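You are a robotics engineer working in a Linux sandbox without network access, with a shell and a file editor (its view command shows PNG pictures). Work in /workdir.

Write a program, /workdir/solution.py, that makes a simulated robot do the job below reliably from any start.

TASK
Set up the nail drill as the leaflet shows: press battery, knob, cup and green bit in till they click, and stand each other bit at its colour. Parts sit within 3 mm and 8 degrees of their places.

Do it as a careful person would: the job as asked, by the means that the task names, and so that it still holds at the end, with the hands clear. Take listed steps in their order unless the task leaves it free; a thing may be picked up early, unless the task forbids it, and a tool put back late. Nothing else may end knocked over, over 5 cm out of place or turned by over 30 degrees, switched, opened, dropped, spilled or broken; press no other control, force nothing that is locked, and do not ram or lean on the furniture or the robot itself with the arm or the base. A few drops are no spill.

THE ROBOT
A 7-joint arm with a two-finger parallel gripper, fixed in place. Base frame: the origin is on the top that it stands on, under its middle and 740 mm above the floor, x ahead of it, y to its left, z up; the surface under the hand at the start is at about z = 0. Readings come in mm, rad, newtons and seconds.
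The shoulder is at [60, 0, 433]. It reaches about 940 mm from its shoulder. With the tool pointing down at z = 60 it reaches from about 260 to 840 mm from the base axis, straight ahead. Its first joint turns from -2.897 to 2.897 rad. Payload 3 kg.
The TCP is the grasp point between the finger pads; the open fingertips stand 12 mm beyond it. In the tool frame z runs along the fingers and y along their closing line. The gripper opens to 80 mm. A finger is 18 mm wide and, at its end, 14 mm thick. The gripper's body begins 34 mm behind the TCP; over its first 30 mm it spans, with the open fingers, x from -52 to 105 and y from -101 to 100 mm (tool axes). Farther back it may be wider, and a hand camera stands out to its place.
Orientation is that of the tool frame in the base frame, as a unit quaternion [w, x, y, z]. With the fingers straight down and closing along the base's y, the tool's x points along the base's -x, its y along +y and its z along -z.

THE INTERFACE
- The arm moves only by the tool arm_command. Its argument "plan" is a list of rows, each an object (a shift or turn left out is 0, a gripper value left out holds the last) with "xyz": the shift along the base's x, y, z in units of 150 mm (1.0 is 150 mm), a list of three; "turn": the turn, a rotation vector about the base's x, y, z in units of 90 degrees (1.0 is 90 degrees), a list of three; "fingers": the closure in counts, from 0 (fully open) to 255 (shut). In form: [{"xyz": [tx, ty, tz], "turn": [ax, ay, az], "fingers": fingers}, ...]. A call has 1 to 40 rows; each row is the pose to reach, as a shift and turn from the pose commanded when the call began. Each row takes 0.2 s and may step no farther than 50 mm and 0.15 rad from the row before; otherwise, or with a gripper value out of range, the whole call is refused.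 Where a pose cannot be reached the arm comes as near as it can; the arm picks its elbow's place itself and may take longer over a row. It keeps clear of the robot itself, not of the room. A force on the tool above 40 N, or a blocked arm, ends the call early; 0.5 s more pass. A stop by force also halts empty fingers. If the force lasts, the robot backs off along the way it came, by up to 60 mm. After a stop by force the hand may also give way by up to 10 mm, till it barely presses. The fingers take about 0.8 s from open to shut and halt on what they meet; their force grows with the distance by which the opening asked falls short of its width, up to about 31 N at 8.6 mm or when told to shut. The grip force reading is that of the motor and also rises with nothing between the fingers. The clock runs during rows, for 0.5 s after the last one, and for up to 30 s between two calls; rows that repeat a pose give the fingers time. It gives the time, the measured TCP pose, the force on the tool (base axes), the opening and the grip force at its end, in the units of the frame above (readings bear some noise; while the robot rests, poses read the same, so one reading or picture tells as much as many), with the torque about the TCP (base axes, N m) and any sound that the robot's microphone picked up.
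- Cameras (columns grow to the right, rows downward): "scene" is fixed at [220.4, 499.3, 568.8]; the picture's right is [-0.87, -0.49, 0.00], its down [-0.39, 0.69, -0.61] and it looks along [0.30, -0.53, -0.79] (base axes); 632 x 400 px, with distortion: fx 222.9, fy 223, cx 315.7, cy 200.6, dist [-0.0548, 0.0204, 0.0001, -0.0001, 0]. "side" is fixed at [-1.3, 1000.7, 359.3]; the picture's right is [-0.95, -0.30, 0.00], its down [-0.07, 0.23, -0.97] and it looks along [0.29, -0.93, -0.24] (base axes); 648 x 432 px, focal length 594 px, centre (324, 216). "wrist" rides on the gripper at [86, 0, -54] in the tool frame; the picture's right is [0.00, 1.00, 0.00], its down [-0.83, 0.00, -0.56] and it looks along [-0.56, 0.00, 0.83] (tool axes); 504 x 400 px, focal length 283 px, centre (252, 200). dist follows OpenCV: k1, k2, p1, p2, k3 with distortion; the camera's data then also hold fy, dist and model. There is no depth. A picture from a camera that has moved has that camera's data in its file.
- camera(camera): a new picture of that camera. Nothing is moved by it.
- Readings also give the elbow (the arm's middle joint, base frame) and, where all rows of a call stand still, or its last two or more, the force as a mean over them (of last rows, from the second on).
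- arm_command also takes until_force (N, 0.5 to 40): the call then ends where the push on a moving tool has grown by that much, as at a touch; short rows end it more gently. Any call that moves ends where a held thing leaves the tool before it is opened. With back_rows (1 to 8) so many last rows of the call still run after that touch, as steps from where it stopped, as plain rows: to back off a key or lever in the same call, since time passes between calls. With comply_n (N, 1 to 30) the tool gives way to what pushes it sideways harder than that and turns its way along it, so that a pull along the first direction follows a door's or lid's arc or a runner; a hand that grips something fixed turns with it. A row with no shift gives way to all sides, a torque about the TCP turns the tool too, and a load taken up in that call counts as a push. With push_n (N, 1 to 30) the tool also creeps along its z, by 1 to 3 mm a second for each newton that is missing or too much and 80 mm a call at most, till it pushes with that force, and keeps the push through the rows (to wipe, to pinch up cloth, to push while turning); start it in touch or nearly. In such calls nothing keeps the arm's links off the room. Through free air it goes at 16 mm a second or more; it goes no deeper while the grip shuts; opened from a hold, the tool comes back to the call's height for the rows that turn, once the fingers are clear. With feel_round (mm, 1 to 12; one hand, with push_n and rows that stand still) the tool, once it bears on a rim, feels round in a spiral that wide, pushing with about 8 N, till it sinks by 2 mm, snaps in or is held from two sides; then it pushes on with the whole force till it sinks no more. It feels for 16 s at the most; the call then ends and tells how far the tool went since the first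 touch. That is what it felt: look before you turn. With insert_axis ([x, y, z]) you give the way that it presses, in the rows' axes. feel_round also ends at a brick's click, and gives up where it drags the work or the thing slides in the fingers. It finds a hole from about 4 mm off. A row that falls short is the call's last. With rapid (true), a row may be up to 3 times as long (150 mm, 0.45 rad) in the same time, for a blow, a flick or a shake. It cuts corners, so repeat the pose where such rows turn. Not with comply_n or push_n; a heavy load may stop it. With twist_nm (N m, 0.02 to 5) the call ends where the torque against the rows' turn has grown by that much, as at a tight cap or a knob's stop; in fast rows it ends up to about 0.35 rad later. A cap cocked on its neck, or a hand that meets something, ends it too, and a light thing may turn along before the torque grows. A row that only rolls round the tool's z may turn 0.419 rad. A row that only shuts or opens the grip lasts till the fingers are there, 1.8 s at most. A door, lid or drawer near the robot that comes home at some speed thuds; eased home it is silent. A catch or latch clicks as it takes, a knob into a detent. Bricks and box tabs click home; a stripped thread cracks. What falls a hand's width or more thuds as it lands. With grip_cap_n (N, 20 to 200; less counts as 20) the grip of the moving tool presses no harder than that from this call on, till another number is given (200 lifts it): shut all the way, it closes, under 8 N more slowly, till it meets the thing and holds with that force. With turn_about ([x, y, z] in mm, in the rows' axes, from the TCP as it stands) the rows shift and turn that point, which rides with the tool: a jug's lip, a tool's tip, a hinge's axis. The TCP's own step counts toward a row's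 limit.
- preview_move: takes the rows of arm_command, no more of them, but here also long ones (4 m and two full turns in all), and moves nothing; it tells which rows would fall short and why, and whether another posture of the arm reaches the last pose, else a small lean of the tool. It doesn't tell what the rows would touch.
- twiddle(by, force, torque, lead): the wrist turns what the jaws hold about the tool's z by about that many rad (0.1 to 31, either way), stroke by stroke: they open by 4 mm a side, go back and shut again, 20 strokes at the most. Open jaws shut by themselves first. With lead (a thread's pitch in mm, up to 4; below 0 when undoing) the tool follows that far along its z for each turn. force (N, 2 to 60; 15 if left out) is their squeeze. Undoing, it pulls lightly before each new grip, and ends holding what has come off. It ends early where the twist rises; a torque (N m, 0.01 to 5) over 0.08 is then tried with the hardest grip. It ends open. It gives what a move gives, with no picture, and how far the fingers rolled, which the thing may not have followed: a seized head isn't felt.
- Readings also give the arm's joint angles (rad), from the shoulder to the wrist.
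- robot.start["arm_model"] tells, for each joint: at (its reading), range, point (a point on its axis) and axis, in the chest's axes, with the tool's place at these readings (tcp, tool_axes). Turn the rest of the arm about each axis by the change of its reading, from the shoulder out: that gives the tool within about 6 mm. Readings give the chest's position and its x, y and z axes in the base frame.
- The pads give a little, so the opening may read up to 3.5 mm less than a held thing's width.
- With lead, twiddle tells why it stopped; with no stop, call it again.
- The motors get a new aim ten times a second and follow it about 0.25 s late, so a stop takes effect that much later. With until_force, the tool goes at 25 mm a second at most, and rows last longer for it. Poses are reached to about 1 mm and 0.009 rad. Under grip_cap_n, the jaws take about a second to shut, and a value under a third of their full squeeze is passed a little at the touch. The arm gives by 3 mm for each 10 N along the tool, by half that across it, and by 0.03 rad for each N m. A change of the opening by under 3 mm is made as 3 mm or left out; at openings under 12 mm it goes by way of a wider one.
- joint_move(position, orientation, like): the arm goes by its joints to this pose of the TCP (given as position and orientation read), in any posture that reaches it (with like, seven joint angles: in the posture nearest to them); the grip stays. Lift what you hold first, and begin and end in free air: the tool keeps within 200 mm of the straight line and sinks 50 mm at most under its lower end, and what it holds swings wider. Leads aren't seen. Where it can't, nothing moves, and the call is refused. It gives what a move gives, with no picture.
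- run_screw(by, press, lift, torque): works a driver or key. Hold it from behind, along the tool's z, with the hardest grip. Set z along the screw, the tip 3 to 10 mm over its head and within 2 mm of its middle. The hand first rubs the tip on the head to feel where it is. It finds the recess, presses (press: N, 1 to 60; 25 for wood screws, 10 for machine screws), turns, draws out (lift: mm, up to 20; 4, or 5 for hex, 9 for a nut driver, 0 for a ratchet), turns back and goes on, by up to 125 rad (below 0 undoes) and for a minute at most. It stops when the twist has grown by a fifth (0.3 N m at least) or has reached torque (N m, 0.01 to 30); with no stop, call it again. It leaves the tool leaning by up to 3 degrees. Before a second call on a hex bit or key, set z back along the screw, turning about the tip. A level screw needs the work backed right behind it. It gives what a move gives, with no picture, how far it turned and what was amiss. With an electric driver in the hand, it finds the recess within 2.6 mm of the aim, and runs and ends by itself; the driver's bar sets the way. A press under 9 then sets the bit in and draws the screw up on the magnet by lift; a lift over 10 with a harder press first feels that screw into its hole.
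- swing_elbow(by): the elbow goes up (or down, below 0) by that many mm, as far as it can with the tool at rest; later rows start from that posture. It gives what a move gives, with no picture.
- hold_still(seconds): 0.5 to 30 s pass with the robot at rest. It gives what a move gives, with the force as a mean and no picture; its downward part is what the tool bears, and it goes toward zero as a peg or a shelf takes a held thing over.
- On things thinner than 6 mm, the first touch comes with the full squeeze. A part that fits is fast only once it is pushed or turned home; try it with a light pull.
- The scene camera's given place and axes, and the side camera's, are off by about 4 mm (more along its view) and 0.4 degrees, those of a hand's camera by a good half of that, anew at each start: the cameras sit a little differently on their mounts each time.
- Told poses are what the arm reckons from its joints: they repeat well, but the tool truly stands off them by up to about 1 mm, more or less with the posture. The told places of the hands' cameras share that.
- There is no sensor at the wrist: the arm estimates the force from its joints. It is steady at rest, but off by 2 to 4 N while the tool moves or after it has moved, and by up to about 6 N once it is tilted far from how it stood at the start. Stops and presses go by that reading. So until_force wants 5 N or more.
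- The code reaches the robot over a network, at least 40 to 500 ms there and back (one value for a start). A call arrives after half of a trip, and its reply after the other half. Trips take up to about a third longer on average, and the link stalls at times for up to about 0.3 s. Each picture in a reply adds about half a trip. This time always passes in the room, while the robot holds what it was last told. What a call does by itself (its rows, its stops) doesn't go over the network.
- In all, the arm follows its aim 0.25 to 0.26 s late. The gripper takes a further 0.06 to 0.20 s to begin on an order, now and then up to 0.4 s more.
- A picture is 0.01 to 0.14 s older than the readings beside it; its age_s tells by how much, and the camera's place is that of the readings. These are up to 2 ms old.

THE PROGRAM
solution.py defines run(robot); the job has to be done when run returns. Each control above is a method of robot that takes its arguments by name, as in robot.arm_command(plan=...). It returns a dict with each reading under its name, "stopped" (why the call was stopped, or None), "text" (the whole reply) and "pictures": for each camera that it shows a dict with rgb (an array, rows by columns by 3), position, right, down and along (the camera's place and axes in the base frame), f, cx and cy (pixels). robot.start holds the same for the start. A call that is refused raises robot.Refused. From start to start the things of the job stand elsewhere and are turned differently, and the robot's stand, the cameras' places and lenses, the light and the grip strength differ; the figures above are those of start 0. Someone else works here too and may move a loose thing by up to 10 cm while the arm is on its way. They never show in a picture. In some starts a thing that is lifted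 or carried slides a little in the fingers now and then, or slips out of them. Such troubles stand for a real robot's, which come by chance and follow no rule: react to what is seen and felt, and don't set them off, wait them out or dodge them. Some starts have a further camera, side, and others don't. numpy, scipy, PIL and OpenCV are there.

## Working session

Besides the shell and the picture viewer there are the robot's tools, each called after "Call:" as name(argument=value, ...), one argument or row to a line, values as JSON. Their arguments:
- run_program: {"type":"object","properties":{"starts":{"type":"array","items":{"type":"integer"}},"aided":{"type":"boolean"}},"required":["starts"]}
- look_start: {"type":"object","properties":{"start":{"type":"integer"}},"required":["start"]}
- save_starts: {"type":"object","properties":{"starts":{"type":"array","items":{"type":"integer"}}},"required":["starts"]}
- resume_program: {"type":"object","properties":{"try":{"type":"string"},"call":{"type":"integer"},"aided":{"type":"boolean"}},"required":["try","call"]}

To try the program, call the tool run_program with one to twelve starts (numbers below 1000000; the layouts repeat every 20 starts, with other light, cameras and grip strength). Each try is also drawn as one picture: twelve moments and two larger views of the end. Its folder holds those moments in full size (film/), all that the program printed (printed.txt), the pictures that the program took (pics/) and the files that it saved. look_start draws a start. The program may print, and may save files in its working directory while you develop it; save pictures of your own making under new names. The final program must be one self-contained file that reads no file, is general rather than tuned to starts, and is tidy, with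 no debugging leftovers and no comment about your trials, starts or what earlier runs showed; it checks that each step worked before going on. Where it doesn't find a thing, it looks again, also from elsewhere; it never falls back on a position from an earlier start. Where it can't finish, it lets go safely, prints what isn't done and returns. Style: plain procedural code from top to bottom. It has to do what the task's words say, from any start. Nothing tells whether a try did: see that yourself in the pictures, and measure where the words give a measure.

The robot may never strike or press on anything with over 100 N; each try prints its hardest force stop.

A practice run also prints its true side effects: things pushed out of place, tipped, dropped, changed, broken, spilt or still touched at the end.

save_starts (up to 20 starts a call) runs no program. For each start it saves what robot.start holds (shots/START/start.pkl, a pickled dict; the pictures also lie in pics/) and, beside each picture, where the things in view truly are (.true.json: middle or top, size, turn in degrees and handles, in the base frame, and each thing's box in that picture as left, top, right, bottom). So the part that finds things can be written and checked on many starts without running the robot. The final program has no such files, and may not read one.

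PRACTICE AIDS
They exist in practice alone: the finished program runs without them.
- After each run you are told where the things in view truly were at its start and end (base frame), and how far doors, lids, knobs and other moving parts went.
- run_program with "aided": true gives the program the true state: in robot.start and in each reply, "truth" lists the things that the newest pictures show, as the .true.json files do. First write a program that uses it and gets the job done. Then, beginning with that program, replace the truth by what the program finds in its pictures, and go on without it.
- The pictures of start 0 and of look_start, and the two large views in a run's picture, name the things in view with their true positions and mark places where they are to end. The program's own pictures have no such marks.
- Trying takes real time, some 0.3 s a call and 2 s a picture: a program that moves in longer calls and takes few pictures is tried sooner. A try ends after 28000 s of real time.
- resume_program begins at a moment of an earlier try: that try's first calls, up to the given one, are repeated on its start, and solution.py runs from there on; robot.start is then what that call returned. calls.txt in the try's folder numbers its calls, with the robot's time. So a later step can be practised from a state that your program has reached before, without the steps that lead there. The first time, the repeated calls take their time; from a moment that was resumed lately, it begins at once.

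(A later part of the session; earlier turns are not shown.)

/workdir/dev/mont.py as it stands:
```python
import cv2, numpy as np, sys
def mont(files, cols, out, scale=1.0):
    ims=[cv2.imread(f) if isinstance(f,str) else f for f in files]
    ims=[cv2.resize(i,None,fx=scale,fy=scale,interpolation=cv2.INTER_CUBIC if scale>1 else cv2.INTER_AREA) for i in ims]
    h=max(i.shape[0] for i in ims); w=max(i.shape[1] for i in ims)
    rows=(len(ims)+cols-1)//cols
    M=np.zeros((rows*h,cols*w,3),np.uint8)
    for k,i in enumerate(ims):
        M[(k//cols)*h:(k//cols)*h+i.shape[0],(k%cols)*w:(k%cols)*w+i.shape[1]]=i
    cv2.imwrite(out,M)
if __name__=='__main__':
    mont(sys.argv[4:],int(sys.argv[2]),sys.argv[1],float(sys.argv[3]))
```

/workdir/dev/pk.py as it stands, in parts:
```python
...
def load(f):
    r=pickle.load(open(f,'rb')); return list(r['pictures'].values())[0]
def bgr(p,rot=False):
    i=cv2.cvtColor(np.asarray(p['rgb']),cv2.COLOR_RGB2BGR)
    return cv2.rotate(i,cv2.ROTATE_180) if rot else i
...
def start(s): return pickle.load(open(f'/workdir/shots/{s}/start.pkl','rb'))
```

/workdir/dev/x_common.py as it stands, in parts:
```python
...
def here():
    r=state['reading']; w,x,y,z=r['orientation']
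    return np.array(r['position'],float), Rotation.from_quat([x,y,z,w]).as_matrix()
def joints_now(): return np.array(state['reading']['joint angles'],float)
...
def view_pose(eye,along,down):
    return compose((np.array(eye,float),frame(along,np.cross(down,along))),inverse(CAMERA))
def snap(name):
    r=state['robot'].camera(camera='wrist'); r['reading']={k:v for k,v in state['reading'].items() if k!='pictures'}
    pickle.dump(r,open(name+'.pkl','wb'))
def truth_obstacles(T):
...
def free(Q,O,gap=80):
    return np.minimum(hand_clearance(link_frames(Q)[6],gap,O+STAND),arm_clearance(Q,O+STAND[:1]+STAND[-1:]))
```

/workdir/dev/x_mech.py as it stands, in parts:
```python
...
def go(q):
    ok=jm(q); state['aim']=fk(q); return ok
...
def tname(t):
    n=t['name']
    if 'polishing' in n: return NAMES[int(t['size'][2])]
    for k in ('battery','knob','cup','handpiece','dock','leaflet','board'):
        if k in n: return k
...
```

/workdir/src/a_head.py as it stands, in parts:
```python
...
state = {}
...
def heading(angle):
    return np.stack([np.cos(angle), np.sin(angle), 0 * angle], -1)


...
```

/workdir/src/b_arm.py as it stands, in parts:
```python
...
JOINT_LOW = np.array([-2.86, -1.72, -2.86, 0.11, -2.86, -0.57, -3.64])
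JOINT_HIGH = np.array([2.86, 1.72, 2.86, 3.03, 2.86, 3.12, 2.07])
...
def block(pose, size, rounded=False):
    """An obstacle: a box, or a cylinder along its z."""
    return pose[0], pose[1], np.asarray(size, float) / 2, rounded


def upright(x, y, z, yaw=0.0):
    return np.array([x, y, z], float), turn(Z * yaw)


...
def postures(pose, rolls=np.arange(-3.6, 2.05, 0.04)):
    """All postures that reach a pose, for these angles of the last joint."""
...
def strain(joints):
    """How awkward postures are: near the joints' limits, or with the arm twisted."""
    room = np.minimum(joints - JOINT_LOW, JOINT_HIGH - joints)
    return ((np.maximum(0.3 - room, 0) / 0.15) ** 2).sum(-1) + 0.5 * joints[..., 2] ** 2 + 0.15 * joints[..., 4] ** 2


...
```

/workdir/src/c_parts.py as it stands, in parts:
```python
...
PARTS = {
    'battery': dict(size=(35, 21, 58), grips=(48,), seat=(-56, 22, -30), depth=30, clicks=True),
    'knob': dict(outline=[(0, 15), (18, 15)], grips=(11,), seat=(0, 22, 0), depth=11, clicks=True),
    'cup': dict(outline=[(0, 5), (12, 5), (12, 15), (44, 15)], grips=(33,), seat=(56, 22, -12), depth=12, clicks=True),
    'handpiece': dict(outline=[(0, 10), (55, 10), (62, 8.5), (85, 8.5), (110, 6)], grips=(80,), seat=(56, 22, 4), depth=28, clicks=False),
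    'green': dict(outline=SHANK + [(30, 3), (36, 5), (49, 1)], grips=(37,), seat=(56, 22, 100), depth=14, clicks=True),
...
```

```bash
cd /workdir; sed -E "s/\{\"joints allow[^]]*\],? ?//; s/nger_gap.*//; s/.*chest axes.*\]\]//" runs/007_start2/printed.txt | cut -c1-200 | head -90
```

```text
battery beta 0
   truth battery_a [  0.   -0.3 -83.3] -73.0 0 [20.0, 78.0]
   truth battery_b [ 42.8  13.1 -83.2] -73.0 0 [20.0, 78.0]
  at z 71.8 aim- [0.4 0.2 0.2] F [-2.0, 0.4, 2.7] gap 37.2 0.0 None }
   truth battery_c [  0.4   0.2 -22.8] -73.0 0 [20.0, 78.0]
  shut z 72.0 aim- [ 0.4  0.2 -0. ] F [-2.0, 0.3, 3.0] gap 20.8 32.6 None }
   truth battery_d [  0.4   0.2 -23. ] -73.0 0 [20.0, 78.0]
  lift z 117.3 aim- [ 0.  -0.2 -0.3] F [0.8, -1.0, -0.8] gap 20.8 33.3 None }
   truth battery_e [  0.   -0.2 -23.3] -73.0 0 [65.0, 123.0]
   truth battery_f [ -0.1   0.2 -22.5] 147.0 0 [52.0, 110.0]
   truth battery_g [ -0.2  -0.3 -22.6] 147.0 0 [43.0, 101.0]
  in 27.4 z 89.4 aim- [-0.1 -0.2 -0.4] F [-0.8, -0.4, 2.5] gap 20.8 32.5 None }
  in 22.0 z 84.0 aim- [-0.2  0.1 -0. ] F [-1.4, 1.0, 0.0] gap 20.8 32.9 None }
  in 17.8 z 79.8 aim- [-0.5  0.1 -0.8] F [-1.8, 1.3, 3.0] gap 20.8 32.5 None }
  in 13.2 z 75.2 aim- [-0.3  0.1 -1.2] F [-0.1, -1.1, 4.3] gap 20.8 33.3 None }
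  in 11.0 z 73.0 aim- [-0.4  0.2 -4. ] F [-1.1, -2.0, 13.4] gap 20.8 32.8 None }
  in 4.4 z 66.4 aim- [-0.1  0.2 -2.4] F [-0.8, -3.2, 8.3] gap 20.8 32.9 None 'heard': 'snap'}
  in 4.0 z 66.0 aim- [-0.2  0.2 -7. ] F [-2.4, -3.7, 20.2] gap 20.8 33.1 None }
  in 3.9 z 65.9 aim- [ -0.3   0.2 -11.9] F [-5.2, -5.0, 36.2] gap 20.8 33.0 None }
fi
   truth battery_h [ -0.3   0.2 -22.9] 147.0 0 [14.0, 72.0]
  open z 65.7 aim- [-0.1 -0.3  0.2] F [-2.5, 1.1, 2.2] gap 36.7 0.0 None }
   truth battery_i [  0.7   0.  -83. ] 147.0 0 [14.0, 72.0]
   rel dock [-56.  22.   3.]
knob beta 0
   truth knob_a [  0.4  -0.4 -65.9] 87.0 0 [20.0, 38.0]
   truth knob_b [  9.4 -44.5 -65.9] 87.0 0 [20.0, 38.0]
  at z 34.7 aim- [-0.2  0.   0.3] F [-0.9, -0.1, 2.5] gap 45.8 0.1 None }
   truth knob_c [-0.2  0.  -5.7] 87.0 0 [20.0, 38.0]
  shut z 34.8 aim- [-0.1  0.1  0.2] F [-0.7, -0.1, 2.6] gap 28.3 33.0 None }
   truth knob_d [-0.1  0.1 -5.8] 87.0 0 [20.0, 38.0]
  lift z 80.0 aim- [ 0.   0.1 -0. ] F [-1.8, -0.4, -2.2] gap 28.3 32.4 None }
   truth knob_e [ 0.   0.1 -6. ] 87.0 0 [65.0, 83.0]
   truth knob_f [ 0.2  0.5 -6.1] -3.0 0 [63.0, 81.0]
   truth knob_g [-0.2  0.  -5.4] -3.0 0 [54.0, 72.0]
  in 9.2 z 64.2 aim- [-0.8 -0.6 -1.2] F [-1.0, 1.6, 5.9] gap 28.3 33.1 None }
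  in 4.4 z 59.4 aim- [-1.1 -1.1 -1.4] F [1.2, 0.3, 4.8] gap 28.3 32.8 None }
  in 0.7 z 55.7 aim- [-1.1 -0.9 -2.7] F [0.2, 0.1, 10.2] gap 28.3 33.1 None }
  in -0.6 z 54.4 aim- [-1.  -1.1 -6.4] F [-3.4, 0.1, 20.8] gap 28.1 32.7 None 'heard': 'snap'}
  in -2.0 z 53.0 aim- [ -0.9  -1.  -10. ] F [-5.4, -1.4, 32.7] gap 28.3 33.2 None }
i
   truth knob_h [ 0.1  0.5 -4. ] -5.0 0 [40.0, 58.0]
  open z 53.0 aim- [-0.4  0.4  0. ] F [-0.4, -0.9, 0.7] gap 46.3 0.0 None }
   truth knob_i [  0.7   1.4 -64.6] -5.0 0 [40.0, 58.0]
   rel dock [-0.  20.2  9. ]
cup beta 0
   truth cup_a [ -0.1   0.2 -74.6] 87.0 0 [8.0, 52.0]
   truth cup_b [ 33.5  29.8 -75.3] 87.0 0 [8.0, 52.0]
  at z 44.7 aim- [0.  0.1 0.3] F [-2.4, -1.1, 1.5] gap 46.3 0.1 None }
   truth cup_c [  0.    0.1 -14.7] 87.0 0 [8.0, 52.0]
  shut z 44.9 aim- [0.  0.  0.1] F [-2.2, -1.0, 1.6] gap 28.3 33.4 None }
   truth cup_d [  0.    0.  -14.9] 87.0 0 [8.0, 52.0]
  lift z 90.1 aim- [-0.1  0.1 -0.1] F [-1.6, 0.1, -0.3] gap 28.3 32.5 None }
   truth cup_e [ -0.1   0.1 -15.1] 87.0 0 [53.0, 97.0]
   truth cup_f [  0.   -0.4 -14.4] -79.0 0 [53.0, 97.0]
   truth cup_g [  0.   -0.5 -15.3] -79.0 0 [42.0, 87.0]
  in 9.9 z 74.9 aim- [ 0.2  0.7 -0.9] F [-1.4, -4.0, 5.8] gap 28.3 32.6 None }
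  in 5.2 z 70.2 aim- [ 0.4  0.8 -1.2] F [-0.4, -4.2, 6.7] gap 28.3 33.1 None }
  in 0.6 z 65.6 aim- [ 0.2  0.6 -1.6] F [-1.2, -4.1, 9.0] gap 28.3 33.2 None 'heard': 'snap'}
  in -0.4 z 64.6 aim- [ 0.3  0.7 -5.6] F [-0.9, -5.8, 19.6] gap 28.3 32.8 None }
  in -0.4 z 64.6 aim- [  0.3   0.6 -10.6] F [-1.2, -8.2, 37.1] gap 28.3 33.4 None }
i
   truth cup_h [  0.2   0.6 -14.6] -78.0 0 [28.0, 72.0]
  open z 64.4 aim- [-0.  -0.4  0.2] F [-0.7, -1.0, 1.6] gap 46.3 0.0 None }
   truth cup_i [ -0.4  -0.4 -75.1] -78.0 0 [28.0, 72.0]
   rel dock [56.  22.1 10. ]
handpiece beta 0
   truth handpiece_a [  0.4  -0.1 -88.5] 87.0 0 [4.0, 114.0]
   truth handpiece_b [ 43.9   9.7 -89.1] 87.0 0 [4.0, 114.0]
  at z 87.9 aim- [-0.4  0.2  0.1] F [-1.2, -0.6, 0.9] gap 36.4 0.0 None }
   truth handpiece_c [ -0.4   0.2 -28.9] 87.0 0 [4.0, 114.0]
  shut z 88.0 aim- [-0.4  0.2 -0. ] F [-0.8, -0.6, 1.0] gap 17.2 32.8 None }
   truth handpiece_d [ -0.4   0.2 -29. ] 86.0 0 [4.0, 114.0]
  lift z 132.4 aim- [ 0.6 -0.2  0.6] F [-0.9, 0.1, -1.2] gap 17.2 32.4 None }
   truth handpiece_e [ -0.4  -0.2 -29.4] 86.0 0 [48.0, 158.0]
REFUSED [ 0.9  0.1  0.1  2.5 -0.   0.5 -0.8] [-0.3  0.3  1.3  2.6  2.6 -0.5 -0.3] [253. 206. 230.] it found no way there; nothing moved
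EXC handpiece Failed('jm')
green beta 0
   truth green_a [ -0.5  -0.2 -76.2] 91.0 0 [5.0, 54.0]
   truth green_b [-12.4  43.8 -76.2] 91.0 0 [5.0, 54.0]
  at z 45.8 aim- [ 0.1 -0.1  0.2] F [-2.1, 0.7, 2.0] gap 26.0 0.1 None }
   truth green_c [  0.1  -0.1 -15.8] 91.0 0 [5.0, 54.0]
  shut z 46.0 aim- [ 0.  -0.2 -0. ] F [-2.1, 0.7, 2.0] gap 8.8 33.3 None }
   truth green_d [  0.   -0.2 -16. ] 91.0 0 [5.0, 54.0]
  lift z 91.3 aim- [-0.4 -0.3 -0.3] F [-3.4, -0.7, 0.1] gap 8.8 33.5 None }
   truth green_e [ -0.4  -0.3 -16.3] 91.0 0 [50.0, 99.0]
   truth green_f [ -0.2  -0.2 -16.4] 75.0 1 [125.0, 174.0]
   truth green_g [ -0.2   0.2 -17.2] 75.0 1 [116.0, 165.0]
  in 11.3 z 152.3 aim- [-0.1 -0.1 -0.3] F [-1.0, -0.8, 2.6] gap 8.8 33.0 None }
  in 6.1 z 147.1 aim- [-0.3  0.1 -0.1] F [-0.9, -0.2, 0.2] gap 8.8 33.4 None }
```

```bash
cd /workdir; python -c "
import sys,os; sys.path.insert(0,'dev')
from pk import *
mont([bgr(load(f'runs/007_start2/{n}_{k}.pkl'))[60:400,80:424] for n in ['battery','knob','cup','green','red'] for k in 'adfgh' if os.path.exists(f'runs/007_start2/{n}_{k}.pkl')],5,'out/a.png',1)
"
```

```text
(no output)
```

View /workdir/out/a.png

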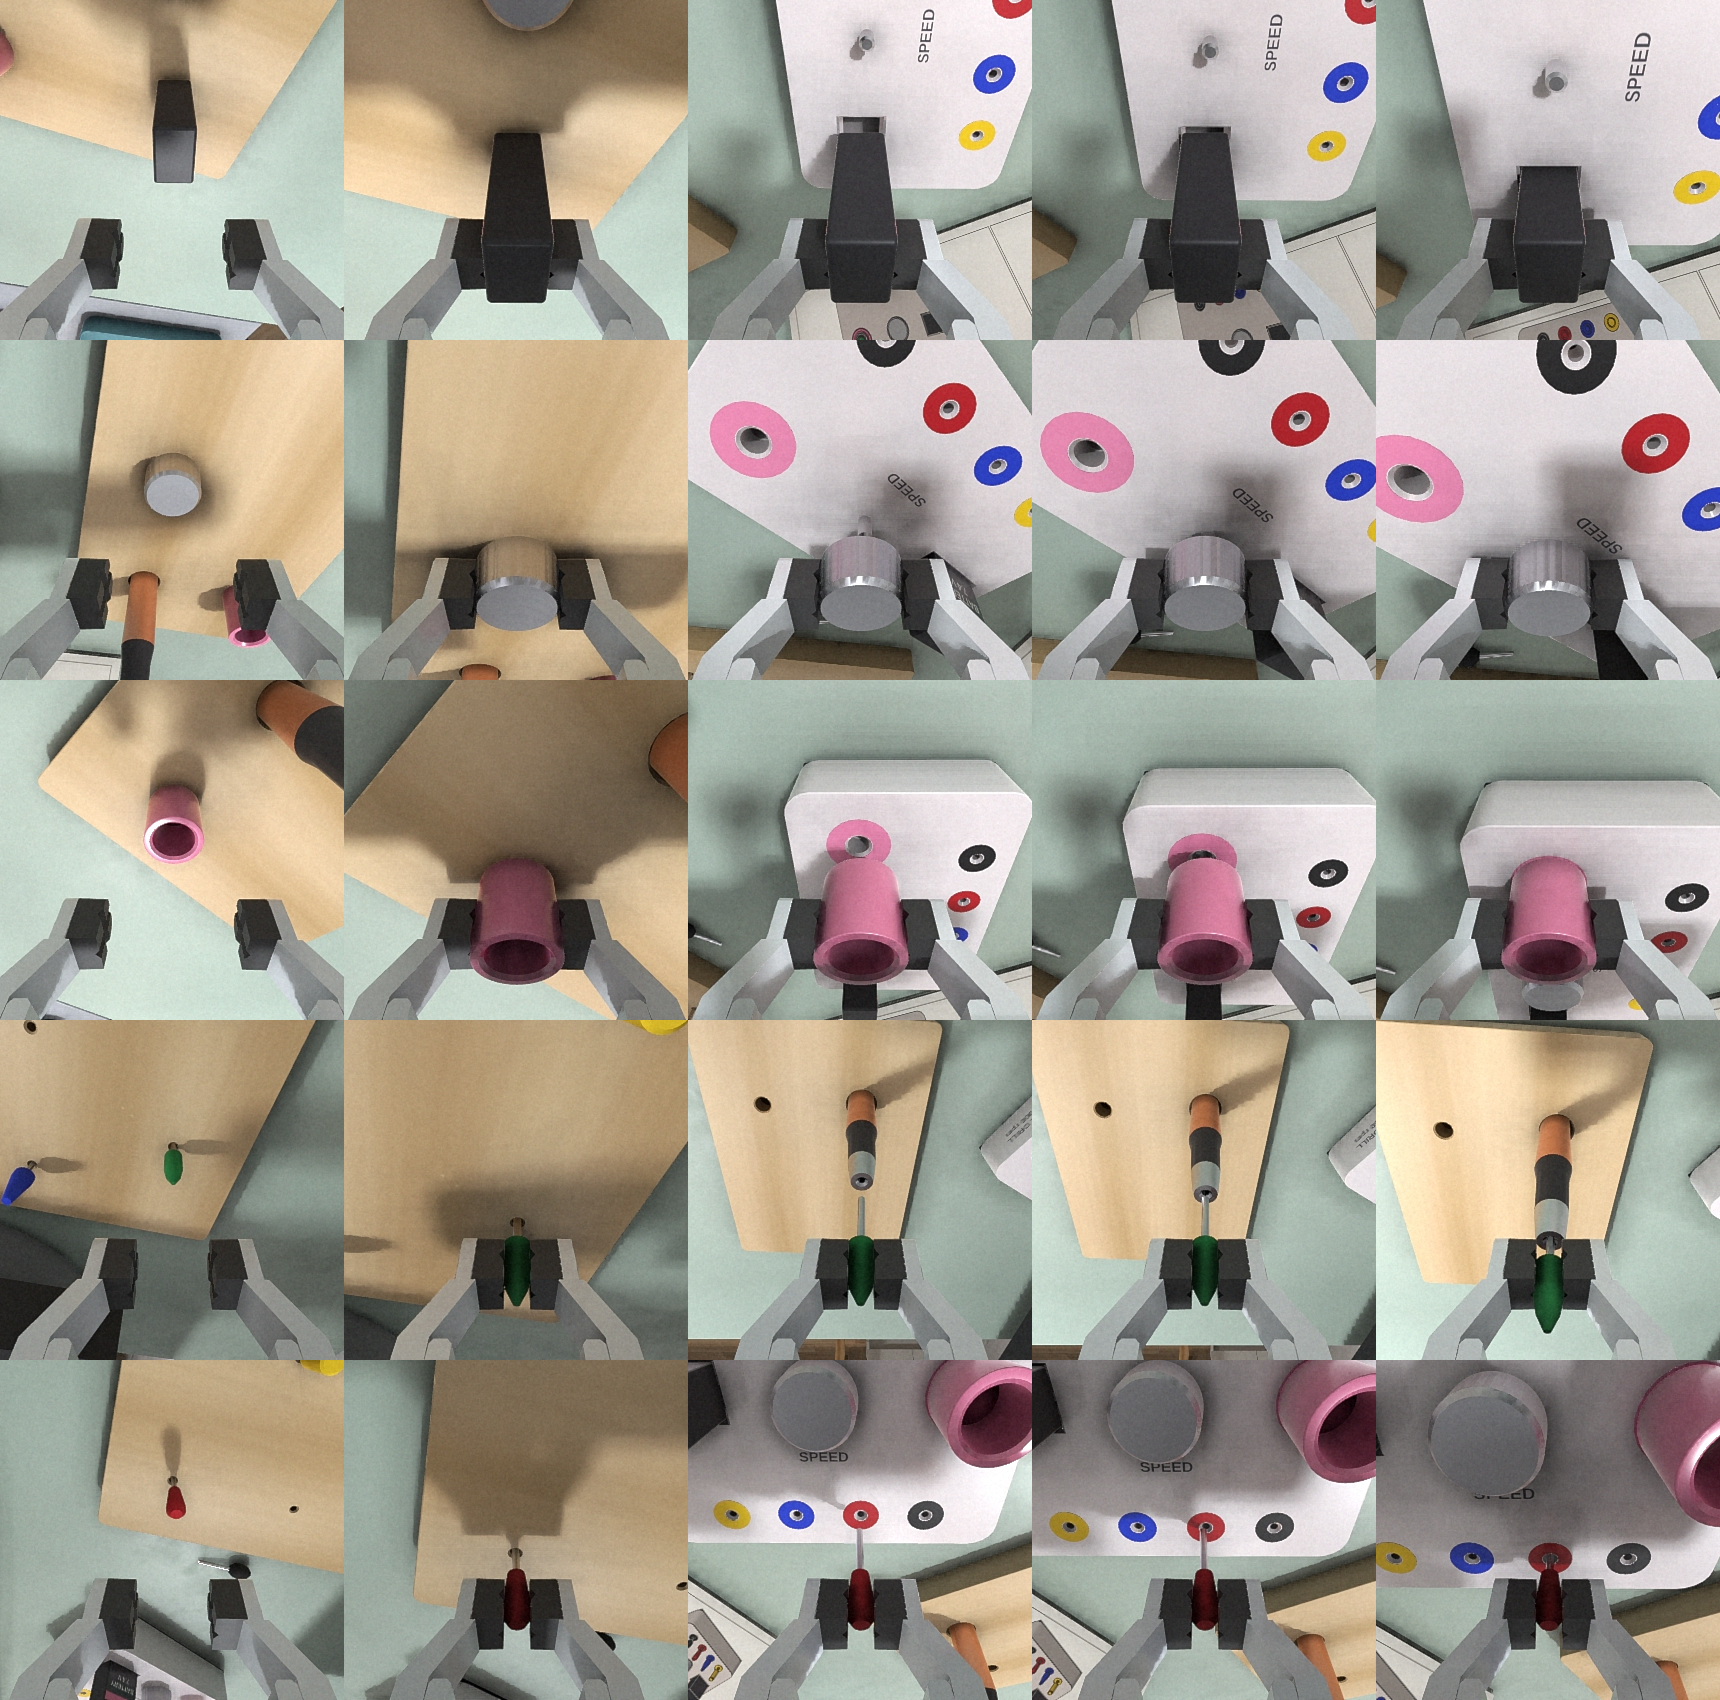

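```bash
cd /workdir; sed -E "s/\{\"joints allow[^]]*\],? ?//; s/nger_gap.*//; s/.*chest axes.*\]\]//" runs/007_start2/printed.txt | cut -c1-200 | sed -n 91,106p; python -c "
import sys,os; sys.path.insert(0,'dev')
from pk import *
s=start(0); print([j['range'] for j in s['arm_model']['joints']] if 'joints' in s['arm_model'] else s['arm_model'])
r=pickle.load(open('runs/007_start2/battery_h.pkl','rb')); print(r['reading']['text'])
for n in ['battery','knob','cup','handpiece','green','red','blue']:
  for k in 'acefh':
    f=f'runs/007_start2/{n}_{k}.pkl'
    if os.path.exists(f): r=pickle.load(open(f,'rb'))['reading']; print(n,k,r['position'],r['joint angles'])
"; head -c 1500 runs/007_start2/calls.txt
```

```text
  in 1.0 z 142.0 aim- [-0.2  0.2 -0. ] F [-2.3, 0.7, 2.5] gap 8.8 33.3 None }
  in -0.6 z 140.4 aim- [ 0.  -0.3 -3.4] F [-1.3, 1.0, 7.9] gap 8.8 32.9 None }
  in -1.8 z 139.2 aim- [-1.5 -1.5 -7.2] F [-1.9, -2.0, 17.6] gap 8.8 33.3 None 'heard': 'snap'}
  in -3.6 z 137.4 aim- [ -2.7  -2.9 -10.4] F [-0.5, -0.1, 23.6] gap 8.8 32.8 None }
  in -8.7 z 132.3 aim- [ -2.6  -2.6 -10.3] F [-2.3, -0.3, 22.3] gap 9.1 32.5 None }
  in -10.1 z 130.9 aim- [ -2.8  -3.9 -13.9] F [-2.9, -2.9, 32.6] gap 9.1 32.6 None }
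fi
   truth green_h [-0.8  0.1 -7.9] 75.0 2 [98.0, 147.0]
  open z 130.9 aim- [-0.2 -0.4  0. ] F [-2.0, 0.0, 0.8] gap 26.0 0.0 None }
   truth green_i [ -0.9  -0.4 -67.7] 75.0 0 [98.0, 147.0]
   rel dock [ 100.  -168.7   83. ]
skip black
red beta 0
   truth red_a [ -0.6  -0.3 -81.2] 91.0 3 [5.0, 52.0]
   truth red_b [ 43.2  12.1 -81.3] 91.0 3 [5.0, 52.0]
  at z 50.1 aim- [-0.5 -0.2 -0.1] F [-0.4, -1.5, 3.2] gap 26.0 0.1 None }
{'at': [0.27594, -0.13631, -0.37612, 2.51153, -0.07243, 0.75817, -0.04451], 'range': [[-2.86234, 2.86234], [-1.72788, 1.72788], [-2.86234, 2.86234], [0.10472, 3.03687], [-2.86234, 2.86234], [-0.57596, 3.12414], [-3.64774, 2.07694]], 'point': [[60.0, 0.0, 0.0], [60.0, 0.0, 0.0], [18.7, -11.7, 313.1], [100.1, -20.1, 323.5], [423.3, -40.4, 101.3], [423.3, -40.4, 101.3], [511.2, -44.3, -5.7]], 'axis': [[0.0, 0.0, 1.0], [-0.2725, 0.9621, 0.0], [-0.1308, -0.037, 0.9907], [0.0967, 0.9941, 0.0499], [0.687, -0.0303, -0.7261], [0.0442, 0.999, 0.0001], [0.0, 0.0001, -1.0]], 'slides': [False, False, False, False, False, False, False], 'tcp': [511.2, -44.3, -105.7], 'tool_axes': [[-1.0, -0.0002, 0.0], [-0.0002, 1.0, 0.0001], [0.0, 0.0001, -1.0]]}
time_s: 40.8
position: [347.3, 144.8, 65.9]
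orientation: [0.001, 0.283, 0.959, 0.0]
force: [-5.2, -5.0, 36.2]
torque: [0.02, -0.2, 0.07]
finger_gap: 20.8
finger_force: 33.0
joint angles: [0.353, 0.55, 0.269, 2.761, 0.75, -0.208, 0.417]
elbow: [271.0, 101.0, 661.1]
joints allow a turn about the tool's z of: [2.443, -6.109]
chest position: [-0.0, -0.1, 432.9]
chest axes: [[1.0, 0.0, 0.0004], [0.0, 1.0, 0.0002], [-0.0004, -0.0002, 1.0]]
battery a [206.0, 467.3, 132.3] [1.237, 0.445, 0.024, 2.4, -0.037, 0.297, -0.572]
battery c [205.6, 466.8, 71.8] [1.236, 0.621, 0.021, 2.339, -0.068, 0.182, -0.546]
battery e [206.0, 467.2, 117.3] [1.22, 0.49, 0.038, 2.388, -0.068, 0.265, -0.548]
battery f [347.1, 144.8, 103.5] [0.527, 0.372, 0.126, 2.822, 0.785, -0.066, 0.433]
battery h [347.3, 144.8, 65.9] [0.353, 0.55, 0.269, 2.761, 0.75, -0.208, 0.417]
knob a [225.6, 390.4, 94.9] [1.171, 0.475, 0.0, 2.573, 0.002, 0.098, 0.96]
knob c [226.2, 390.0, 34.7] [1.171, 0.677, 0.0, 2.487, 0.009, -0.021, 0.953]
knob e [226.0, 389.9, 80.0] [1.175, 0.525, -0.003, 2.553, 0.012, 0.065, 0.951]
knob f [299.8, 175.5, 78.1] [0.447, 0.499, 0.328, 2.855, 0.682, -0.243, 1.428]
knob h [300.9, 176.5, 53.0] [0.377, 0.634, 0.38, 2.796, 0.724, -0.335, 1.347]
cup a [321.1, 464.8, 104.6] [1.044, 0.592, 0.012, 2.227, -0.026, 0.323, -1.225]
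cup c [321.0, 464.9, 44.7] [1.035, 0.756, 0.016, 2.155, -0.058, 0.23, -1.203]
cup e [321.1, 464.9, 90.1] [1.044, 0.63, 0.012, 2.211, -0.03, 0.297, -1.223]
cup f [253.0, 206.4, 89.4] [0.335, 0.456, 0.159, 2.71, -1.806, 0.075, -3.419]
cup h [252.8, 205.4, 64.6] [0.278, 0.565, 0.215, 2.637, -1.997, 0.126, -3.25]
handpiece a [320.6, 390.1, 147.5] [0.967, 0.368, 0.012, 2.478, -0.016, 0.297, -0.789]
handpiece c [321.4, 389.8, 87.9] [0.956, 0.55, 0.016, 2.423, -0.045, 0.171, -0.768]
handpiece e [320.4, 390.2, 132.4] [0.944, 0.414, 0.03, 2.468, -0.045, 0.262, -0.768]
green a [229.5, -135.8, 106.2] [-1.377, 0.368, 0.302, 2.854, -2.107, 0.126, -2.403]
green c [228.9, -135.9, 45.8] [-1.447, 0.653, 0.353, 2.724, -2.325, 0.295, -2.236]
green e [229.4, -135.7, 91.3] [-1.381, 0.442, 0.312, 2.815, -2.192, 0.164, -2.318]
green f [321.2, 390.2, 166.4] [0.969, 0.314, 0.01, 2.489, -0.019, 0.34, -2.142]
green h [323.8, 393.9, 130.9] [0.965, 0.426, 0.01, 2.456, -0.038, 0.25, -2.126]
red a [351.6, -52.7, 110.2] [-0.122, 0.328, -0.225, 2.916, -0.667, -0.119, -1.525]
red c [351.5, -52.8, 50.1] [0.056, 0.639, -0.358, 2.803, -0.682, -0.34, -1.433]
red e [350.8, -53.1, 94.7] [-0.038, 0.417, -0.318, 2.878, -0.766, -0.185, -1.424]
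red f [317.7, 233.2, 96.3] [0.766, 0.403, 0.021, 2.794, 0.204, -0.059, -0.412]
red h [318.8, 233.1, 67.0] [0.733, 0.525, 0.045, 2.749, 0.192, -0.136, -0.412]
blue a [222.9, -64.5, 96.4] [-1.391, 0.471, 0.714, 2.906, -0.953, 0.632, -2.571]
blue c [194.0, -57.2, 44.2] [-1.227, 0.686, 0.422, 2.831, -1.314, 0.564, -2.325]
blue e [194.1, -57.4, 89.1] [-1.342, 0.471, 0.595, 2.953, -1.077, 0.571, -2.506]
1 1.7 s arm_command
2 4.9 s joint_move
3 6.2 s joint_move
4 6.3 s camera
5 7.8 s arm_command
6 8.0 s camera
7 9.5 s arm_command
8 12.5 s arm_command
9 12.7 s camera
10 14.2 s arm_command
11 14.3 s camera
12 17.1 s arm_command
13 17.2 s camera
14 18.6 s joint_move
15 22.0 s joint_move
16 24.3 s joint_move
17 24.5 s camera
18 25.8 s arm_command
19 25.9 s camera
20 27.9 s arm_command
21 29.7 s arm_command
22 31.6 s arm_command
23 33.4 s arm_command
24 35.3 s arm_command
25 37.1 s arm_command
26 39.0 s arm_command
27 40.8 s arm_command
28 41.0 s camera
29 42.9 s arm_command
30 44.5 s arm_command
31 46.8 s arm_command
32 46.9 s camera
33 49.8 s arm_command
34 52.2 s joint_move
35 54.0 s joint_move
36 55.6 s joint_move
37 55.7 s camera
38 57.3 s arm_command
39 57.4 s camera
40 58.9 s arm_command
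41 62.0 s arm_command
42 62.1 s camera
43 63.9 s arm_command
44 64.0 s camera
45 66.7 s arm_command
46 66.9 s camera
47 68.6 s joint_move
48 71.5 s joint_move
49 71.6 s camera
50 73.0 s arm_command
51 73.1 s camera
52 75.0 s arm_command
53 76.9 s arm_command
54 78.7 s arm_command
55 80.6 s arm_command
56 82.4 s arm_command
57 82.5 s camera
58 84.5 s arm_command
59 86.1 s arm_command
60 88.3 s arm_command
61 88.5 s camera
62 91.6 s arm_command
63 95.9 s joint_move
64 97.2 s joint_move
65 97.4 s camera
66 98.9 s arm_command
67 99.0 s camera
68 100.5 s arm_command
69 103.6 s arm_command
70 103.7 s camera
71 105.5 s arm_command
72 105.6 s camera
73 108.3 s arm_command
74 108.5 s camera
75 110.0
```

```bash
cd /workdir; cat > dev/x_prof.py <<'EOF'
def run(robot):
    state['robot']=robot; state['reading']=robot.start; state['aim']=here()
    T={ (tname(t) if tname(t)!='board' else 'board%d'%i):t for i,t in enumerate(robot.start['truth'])}
    O=truth_obstacles(T.values()); O.append(block(upright(0,-900,0),(3000,1000,3000)))
    rng=np.random.default_rng(0)
    for name in ['dock']+list(PARTS):
        if name not in T: continue
        c=np.array(T[name]['centre'],float); n=0
        if name=='dock': c[2]=40
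        for tries in range(1500):
            az=rng.uniform(-np.pi,np.pi); lean=np.radians(rng.uniform(55,75) if name!='dock' else rng.uniform(0,40)); a=-Z*np.cos(lean)+heading(np.array(az))*np.sin(lean)
            if T[name]['tilt']>20: lean=rng.uniform(0,.5); a=-Z*np.cos(lean)+heading(np.array(az))*np.sin(lean)
            d={'dock':170,'handpiece':130,'battery':110}.get(name,85)+tries*0.03
            pose=view_pose(c+Z*8-a*d,a,Z+rng.normal(size=3)*.5)
            Q=postures(pose); Q=Q[(np.minimum(Q-JOINT_LOW,JOINT_HIGH-Q)>0.12).all(1)]
            if not len(Q): continue
            q=Q[np.argmin(strain(Q)+0.1*((Q-joints_now())**2).sum(1))]
            if free(q[None],O)[0]<10: continue
            az=np.arctan2(c[1],c[0]-60); mid=np.array([az,-0.2,0,2.5,0,0.8,0])
            if free(np.linspace(joints_now(),q,40),O).min()<8:
                if free(np.linspace(joints_now(),mid,40),O).min()<8 or free(np.linspace(mid,q,40),O).min()<8: continue
                if not go(mid): continue
            if go(q): snap(f'{name}{n}'); n+=1
            if n==(8 if name=='dock' else 4): break
        print(name,n)
EOF
cat src/a_head.py src/b_arm.py src/c_parts.py dev/x_common.py dev/x_mech.py dev/x_prof.py > solution.py; sed -i "s/^    print('jm'.*; return True/    return True/" solution.py; python -c "import solution"
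```

```text
(no output)
```

Call:
run_program(
  starts=[2,0],
  aided=true,
)

```text
start 2: the program ran to its end; ended at 228 s after 100 calls; force stops 0; side effects: none; picture: runs/008_start2/film.png
truly, at the start (base frame, mm): nail drill dock middle [312.0, 194.0, 26.0], turned 147.0 degrees; drill handpiece middle [321.0, 390.0, 59.0], turned 87.0 degrees; polishing bit middle [314.0, -135.0, 28.0], turned 91.0 degrees; polishing bit middle [192.0, -57.0, 29.0], turned 91.0 degrees; polishing bit middle [351.0, -53.0, 29.0], turned 91.0 degrees; polishing bit middle [285.0, 23.0, 5.0], turned -87.0 degrees; drill battery pack middle [206.0, 467.0, 49.0], turned -73.0 degrees; speed knob middle [226.0, 390.0, 29.0], turned 87.0 degrees; handpiece cup middle [321.0, 465.0, 30.0], turned 87.0 degrees; polishing bit middle [229.0, -136.0, 30.0], turned 91.0 degrees; nail drill parts board middle [263.0, 428.0, 10.0], turned -93.0 degrees
truly, at the end (base frame, mm): nail drill dock middle [312.0, 194.0, 26.0], turned 147.0 degrees; drill handpiece middle [321.0, 390.0, 59.0], turned 87.0 degrees; polishing bit middle [313.0, -148.0, 28.0], turned 86.0 degrees; polishing bit middle [196.0, -60.0, 29.0], turned 86.0 degrees; polishing bit middle [356.0, -71.0, 29.0], turned 88.0 degrees; polishing bit middle [285.0, 23.0, 5.0], turned -87.0 degrees; drill battery pack middle [206.0, 467.0, 49.0], turned -73.0 degrees; speed knob middle [279.0, 398.0, 29.0], turned 100.0 degrees; handpiece cup middle [321.0, 465.0, 30.0], turned 87.0 degrees; polishing bit middle [227.0, -141.0, 30.0], turned 86.0 degrees; nail drill parts board middle [274.0, -105.0, 10.0], turned -94.0 degrees
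dock 8
battery 4
knob 4
cup 4
handpiece 4
green 4
black 4
red 4
blue 4
yellow 0

start 0: the program ran to its end; ended at 225 s after 94 calls; force stops 0; side effects: none; picture: runs/008_start0/film.png
truly, at the start (base frame, mm): nail drill dock middle [327.0, 165.0, 26.0], turned 162.0 degrees; drill handpiece middle [303.0, 368.0, 59.0], turned 82.0 degrees; polishing bit middle [310.0, -129.0, 28.0], turned 100.0 degrees; polishing bit middle [178.0, -70.0, 29.0], turned 100.0 degrees; polishing bit middle [334.0, -42.0, 29.0], turned 100.0 degrees; polishing bit middle [257.0, -56.0, 27.0], turned 100.0 degrees; drill battery pack middle [194.0, 454.0, 49.0], turned -78.0 degrees; speed knob middle [209.0, 377.0, 29.0], turned 82.0 degrees; handpiece cup middle [485.0, 463.0, 15.0], turned 63.0 degrees; polishing bit middle [226.0, -143.0, 30.0], turned 100.0 degrees; nail drill leaflet middle [554.0, 199.0, 133.0], turned -90.0 degrees; nail drill parts board middle [263.0, -95.0, 10.0], turned -80.0 degrees
truly, at the end (base frame, mm): nail drill dock middle [327.0, 165.0, 26.0], turned 162.0 degrees; drill handpiece middle [303.0, 368.0, 59.0], turned 82.0 degrees; polishing bit middle [310.0, -129.0, 28.0], turned 100.0 degrees; polishing bit middle [178.0, -70.0, 29.0], turned 100.0 degrees; polishing bit middle [334.0, -42.0, 29.0], turned 100.0 degrees; polishing bit middle [257.0, -56.0, 27.0], turned 100.0 degrees; drill battery pack middle [194.0, 454.0, 49.0], turned -78.0 degrees; speed knob middle [209.0, 377.0, 29.0], turned 82.0 degrees; handpiece cup middle [485.0, 463.0, 15.0], turned 63.0 degrees; polishing bit middle [226.0, -143.0, 30.0], turned 100.0 degrees; nail drill parts board middle [263.0, -95.0, 10.0], turned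 -80.0 degrees; nail drill leaflet middle [554.0, 199.0, 133.0], turned -90.0 degrees
dock 8
battery 4
knob 4
cup 0
handpiece 4
green 4
black 4
red 4
blue 4
yellow 4
```

```bash
cd /workdir; python -c "
import sys,os; sys.path.insert(0,'dev')
from pk import *
last={}
for n in ['dock','battery','knob','cup','handpiece','green','black','red','blue']:
  for k in range(8):
    f=f'runs/008_start2/{n}{k}.pkl'
    if not os.path.exists(f): continue
    r=pickle.load(open(f,'rb'))
    for t in r['truth']:
      key=(t['name'],t['size'][2],t['centre'][1]>200)
      if key in last and last[key][0]!=t['centre']: print(n,k,r['reading']['time_s'],key,last[key],t['centre'],r['reading']['joint angles'])
      last[key]=(t['centre'],n,k)
def crop(f,w=60,h=60):
    return bgr(load(f))[200-h:200+h+30,252-w:252+w]
mont([crop(f'runs/008_start{s}/{n}{k}.pkl',50,70) for s,n in [(0,'green'),(0,'black'),(0,'red'),(0,'blue'),(0,'yellow'),(2,'black'),(2,'red'),(2,'blue'),(2,'green')] for k in (0,1)],6,'out/a.png',3)
mont([crop(f'runs/008_start{s}/{n}{k}.pkl',90,125) for s,n in [(0,'battery'),(0,'knob'),(2,'cup'),(0,'handpiece'),(2,'handpiece')] for k in (0,1)],5,'out/b.png',2)
"
```

```text
knob 0 56.2 ('speed knob', 18.0, True) ([226.0, 390.0, 29.0], 'battery', 3) [279.0, 398.0, 29.0] [1.257, 0.564, -0.133, 2.464, 2.087, 0.696, -3.353]Traceback (most recent call last):
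  File "<string>", line 11, in <module>
    key=(t['name'],t['size'][2],t['centre'][1]>200)
                   ~^^^^^^^^
KeyError: 'size'
```

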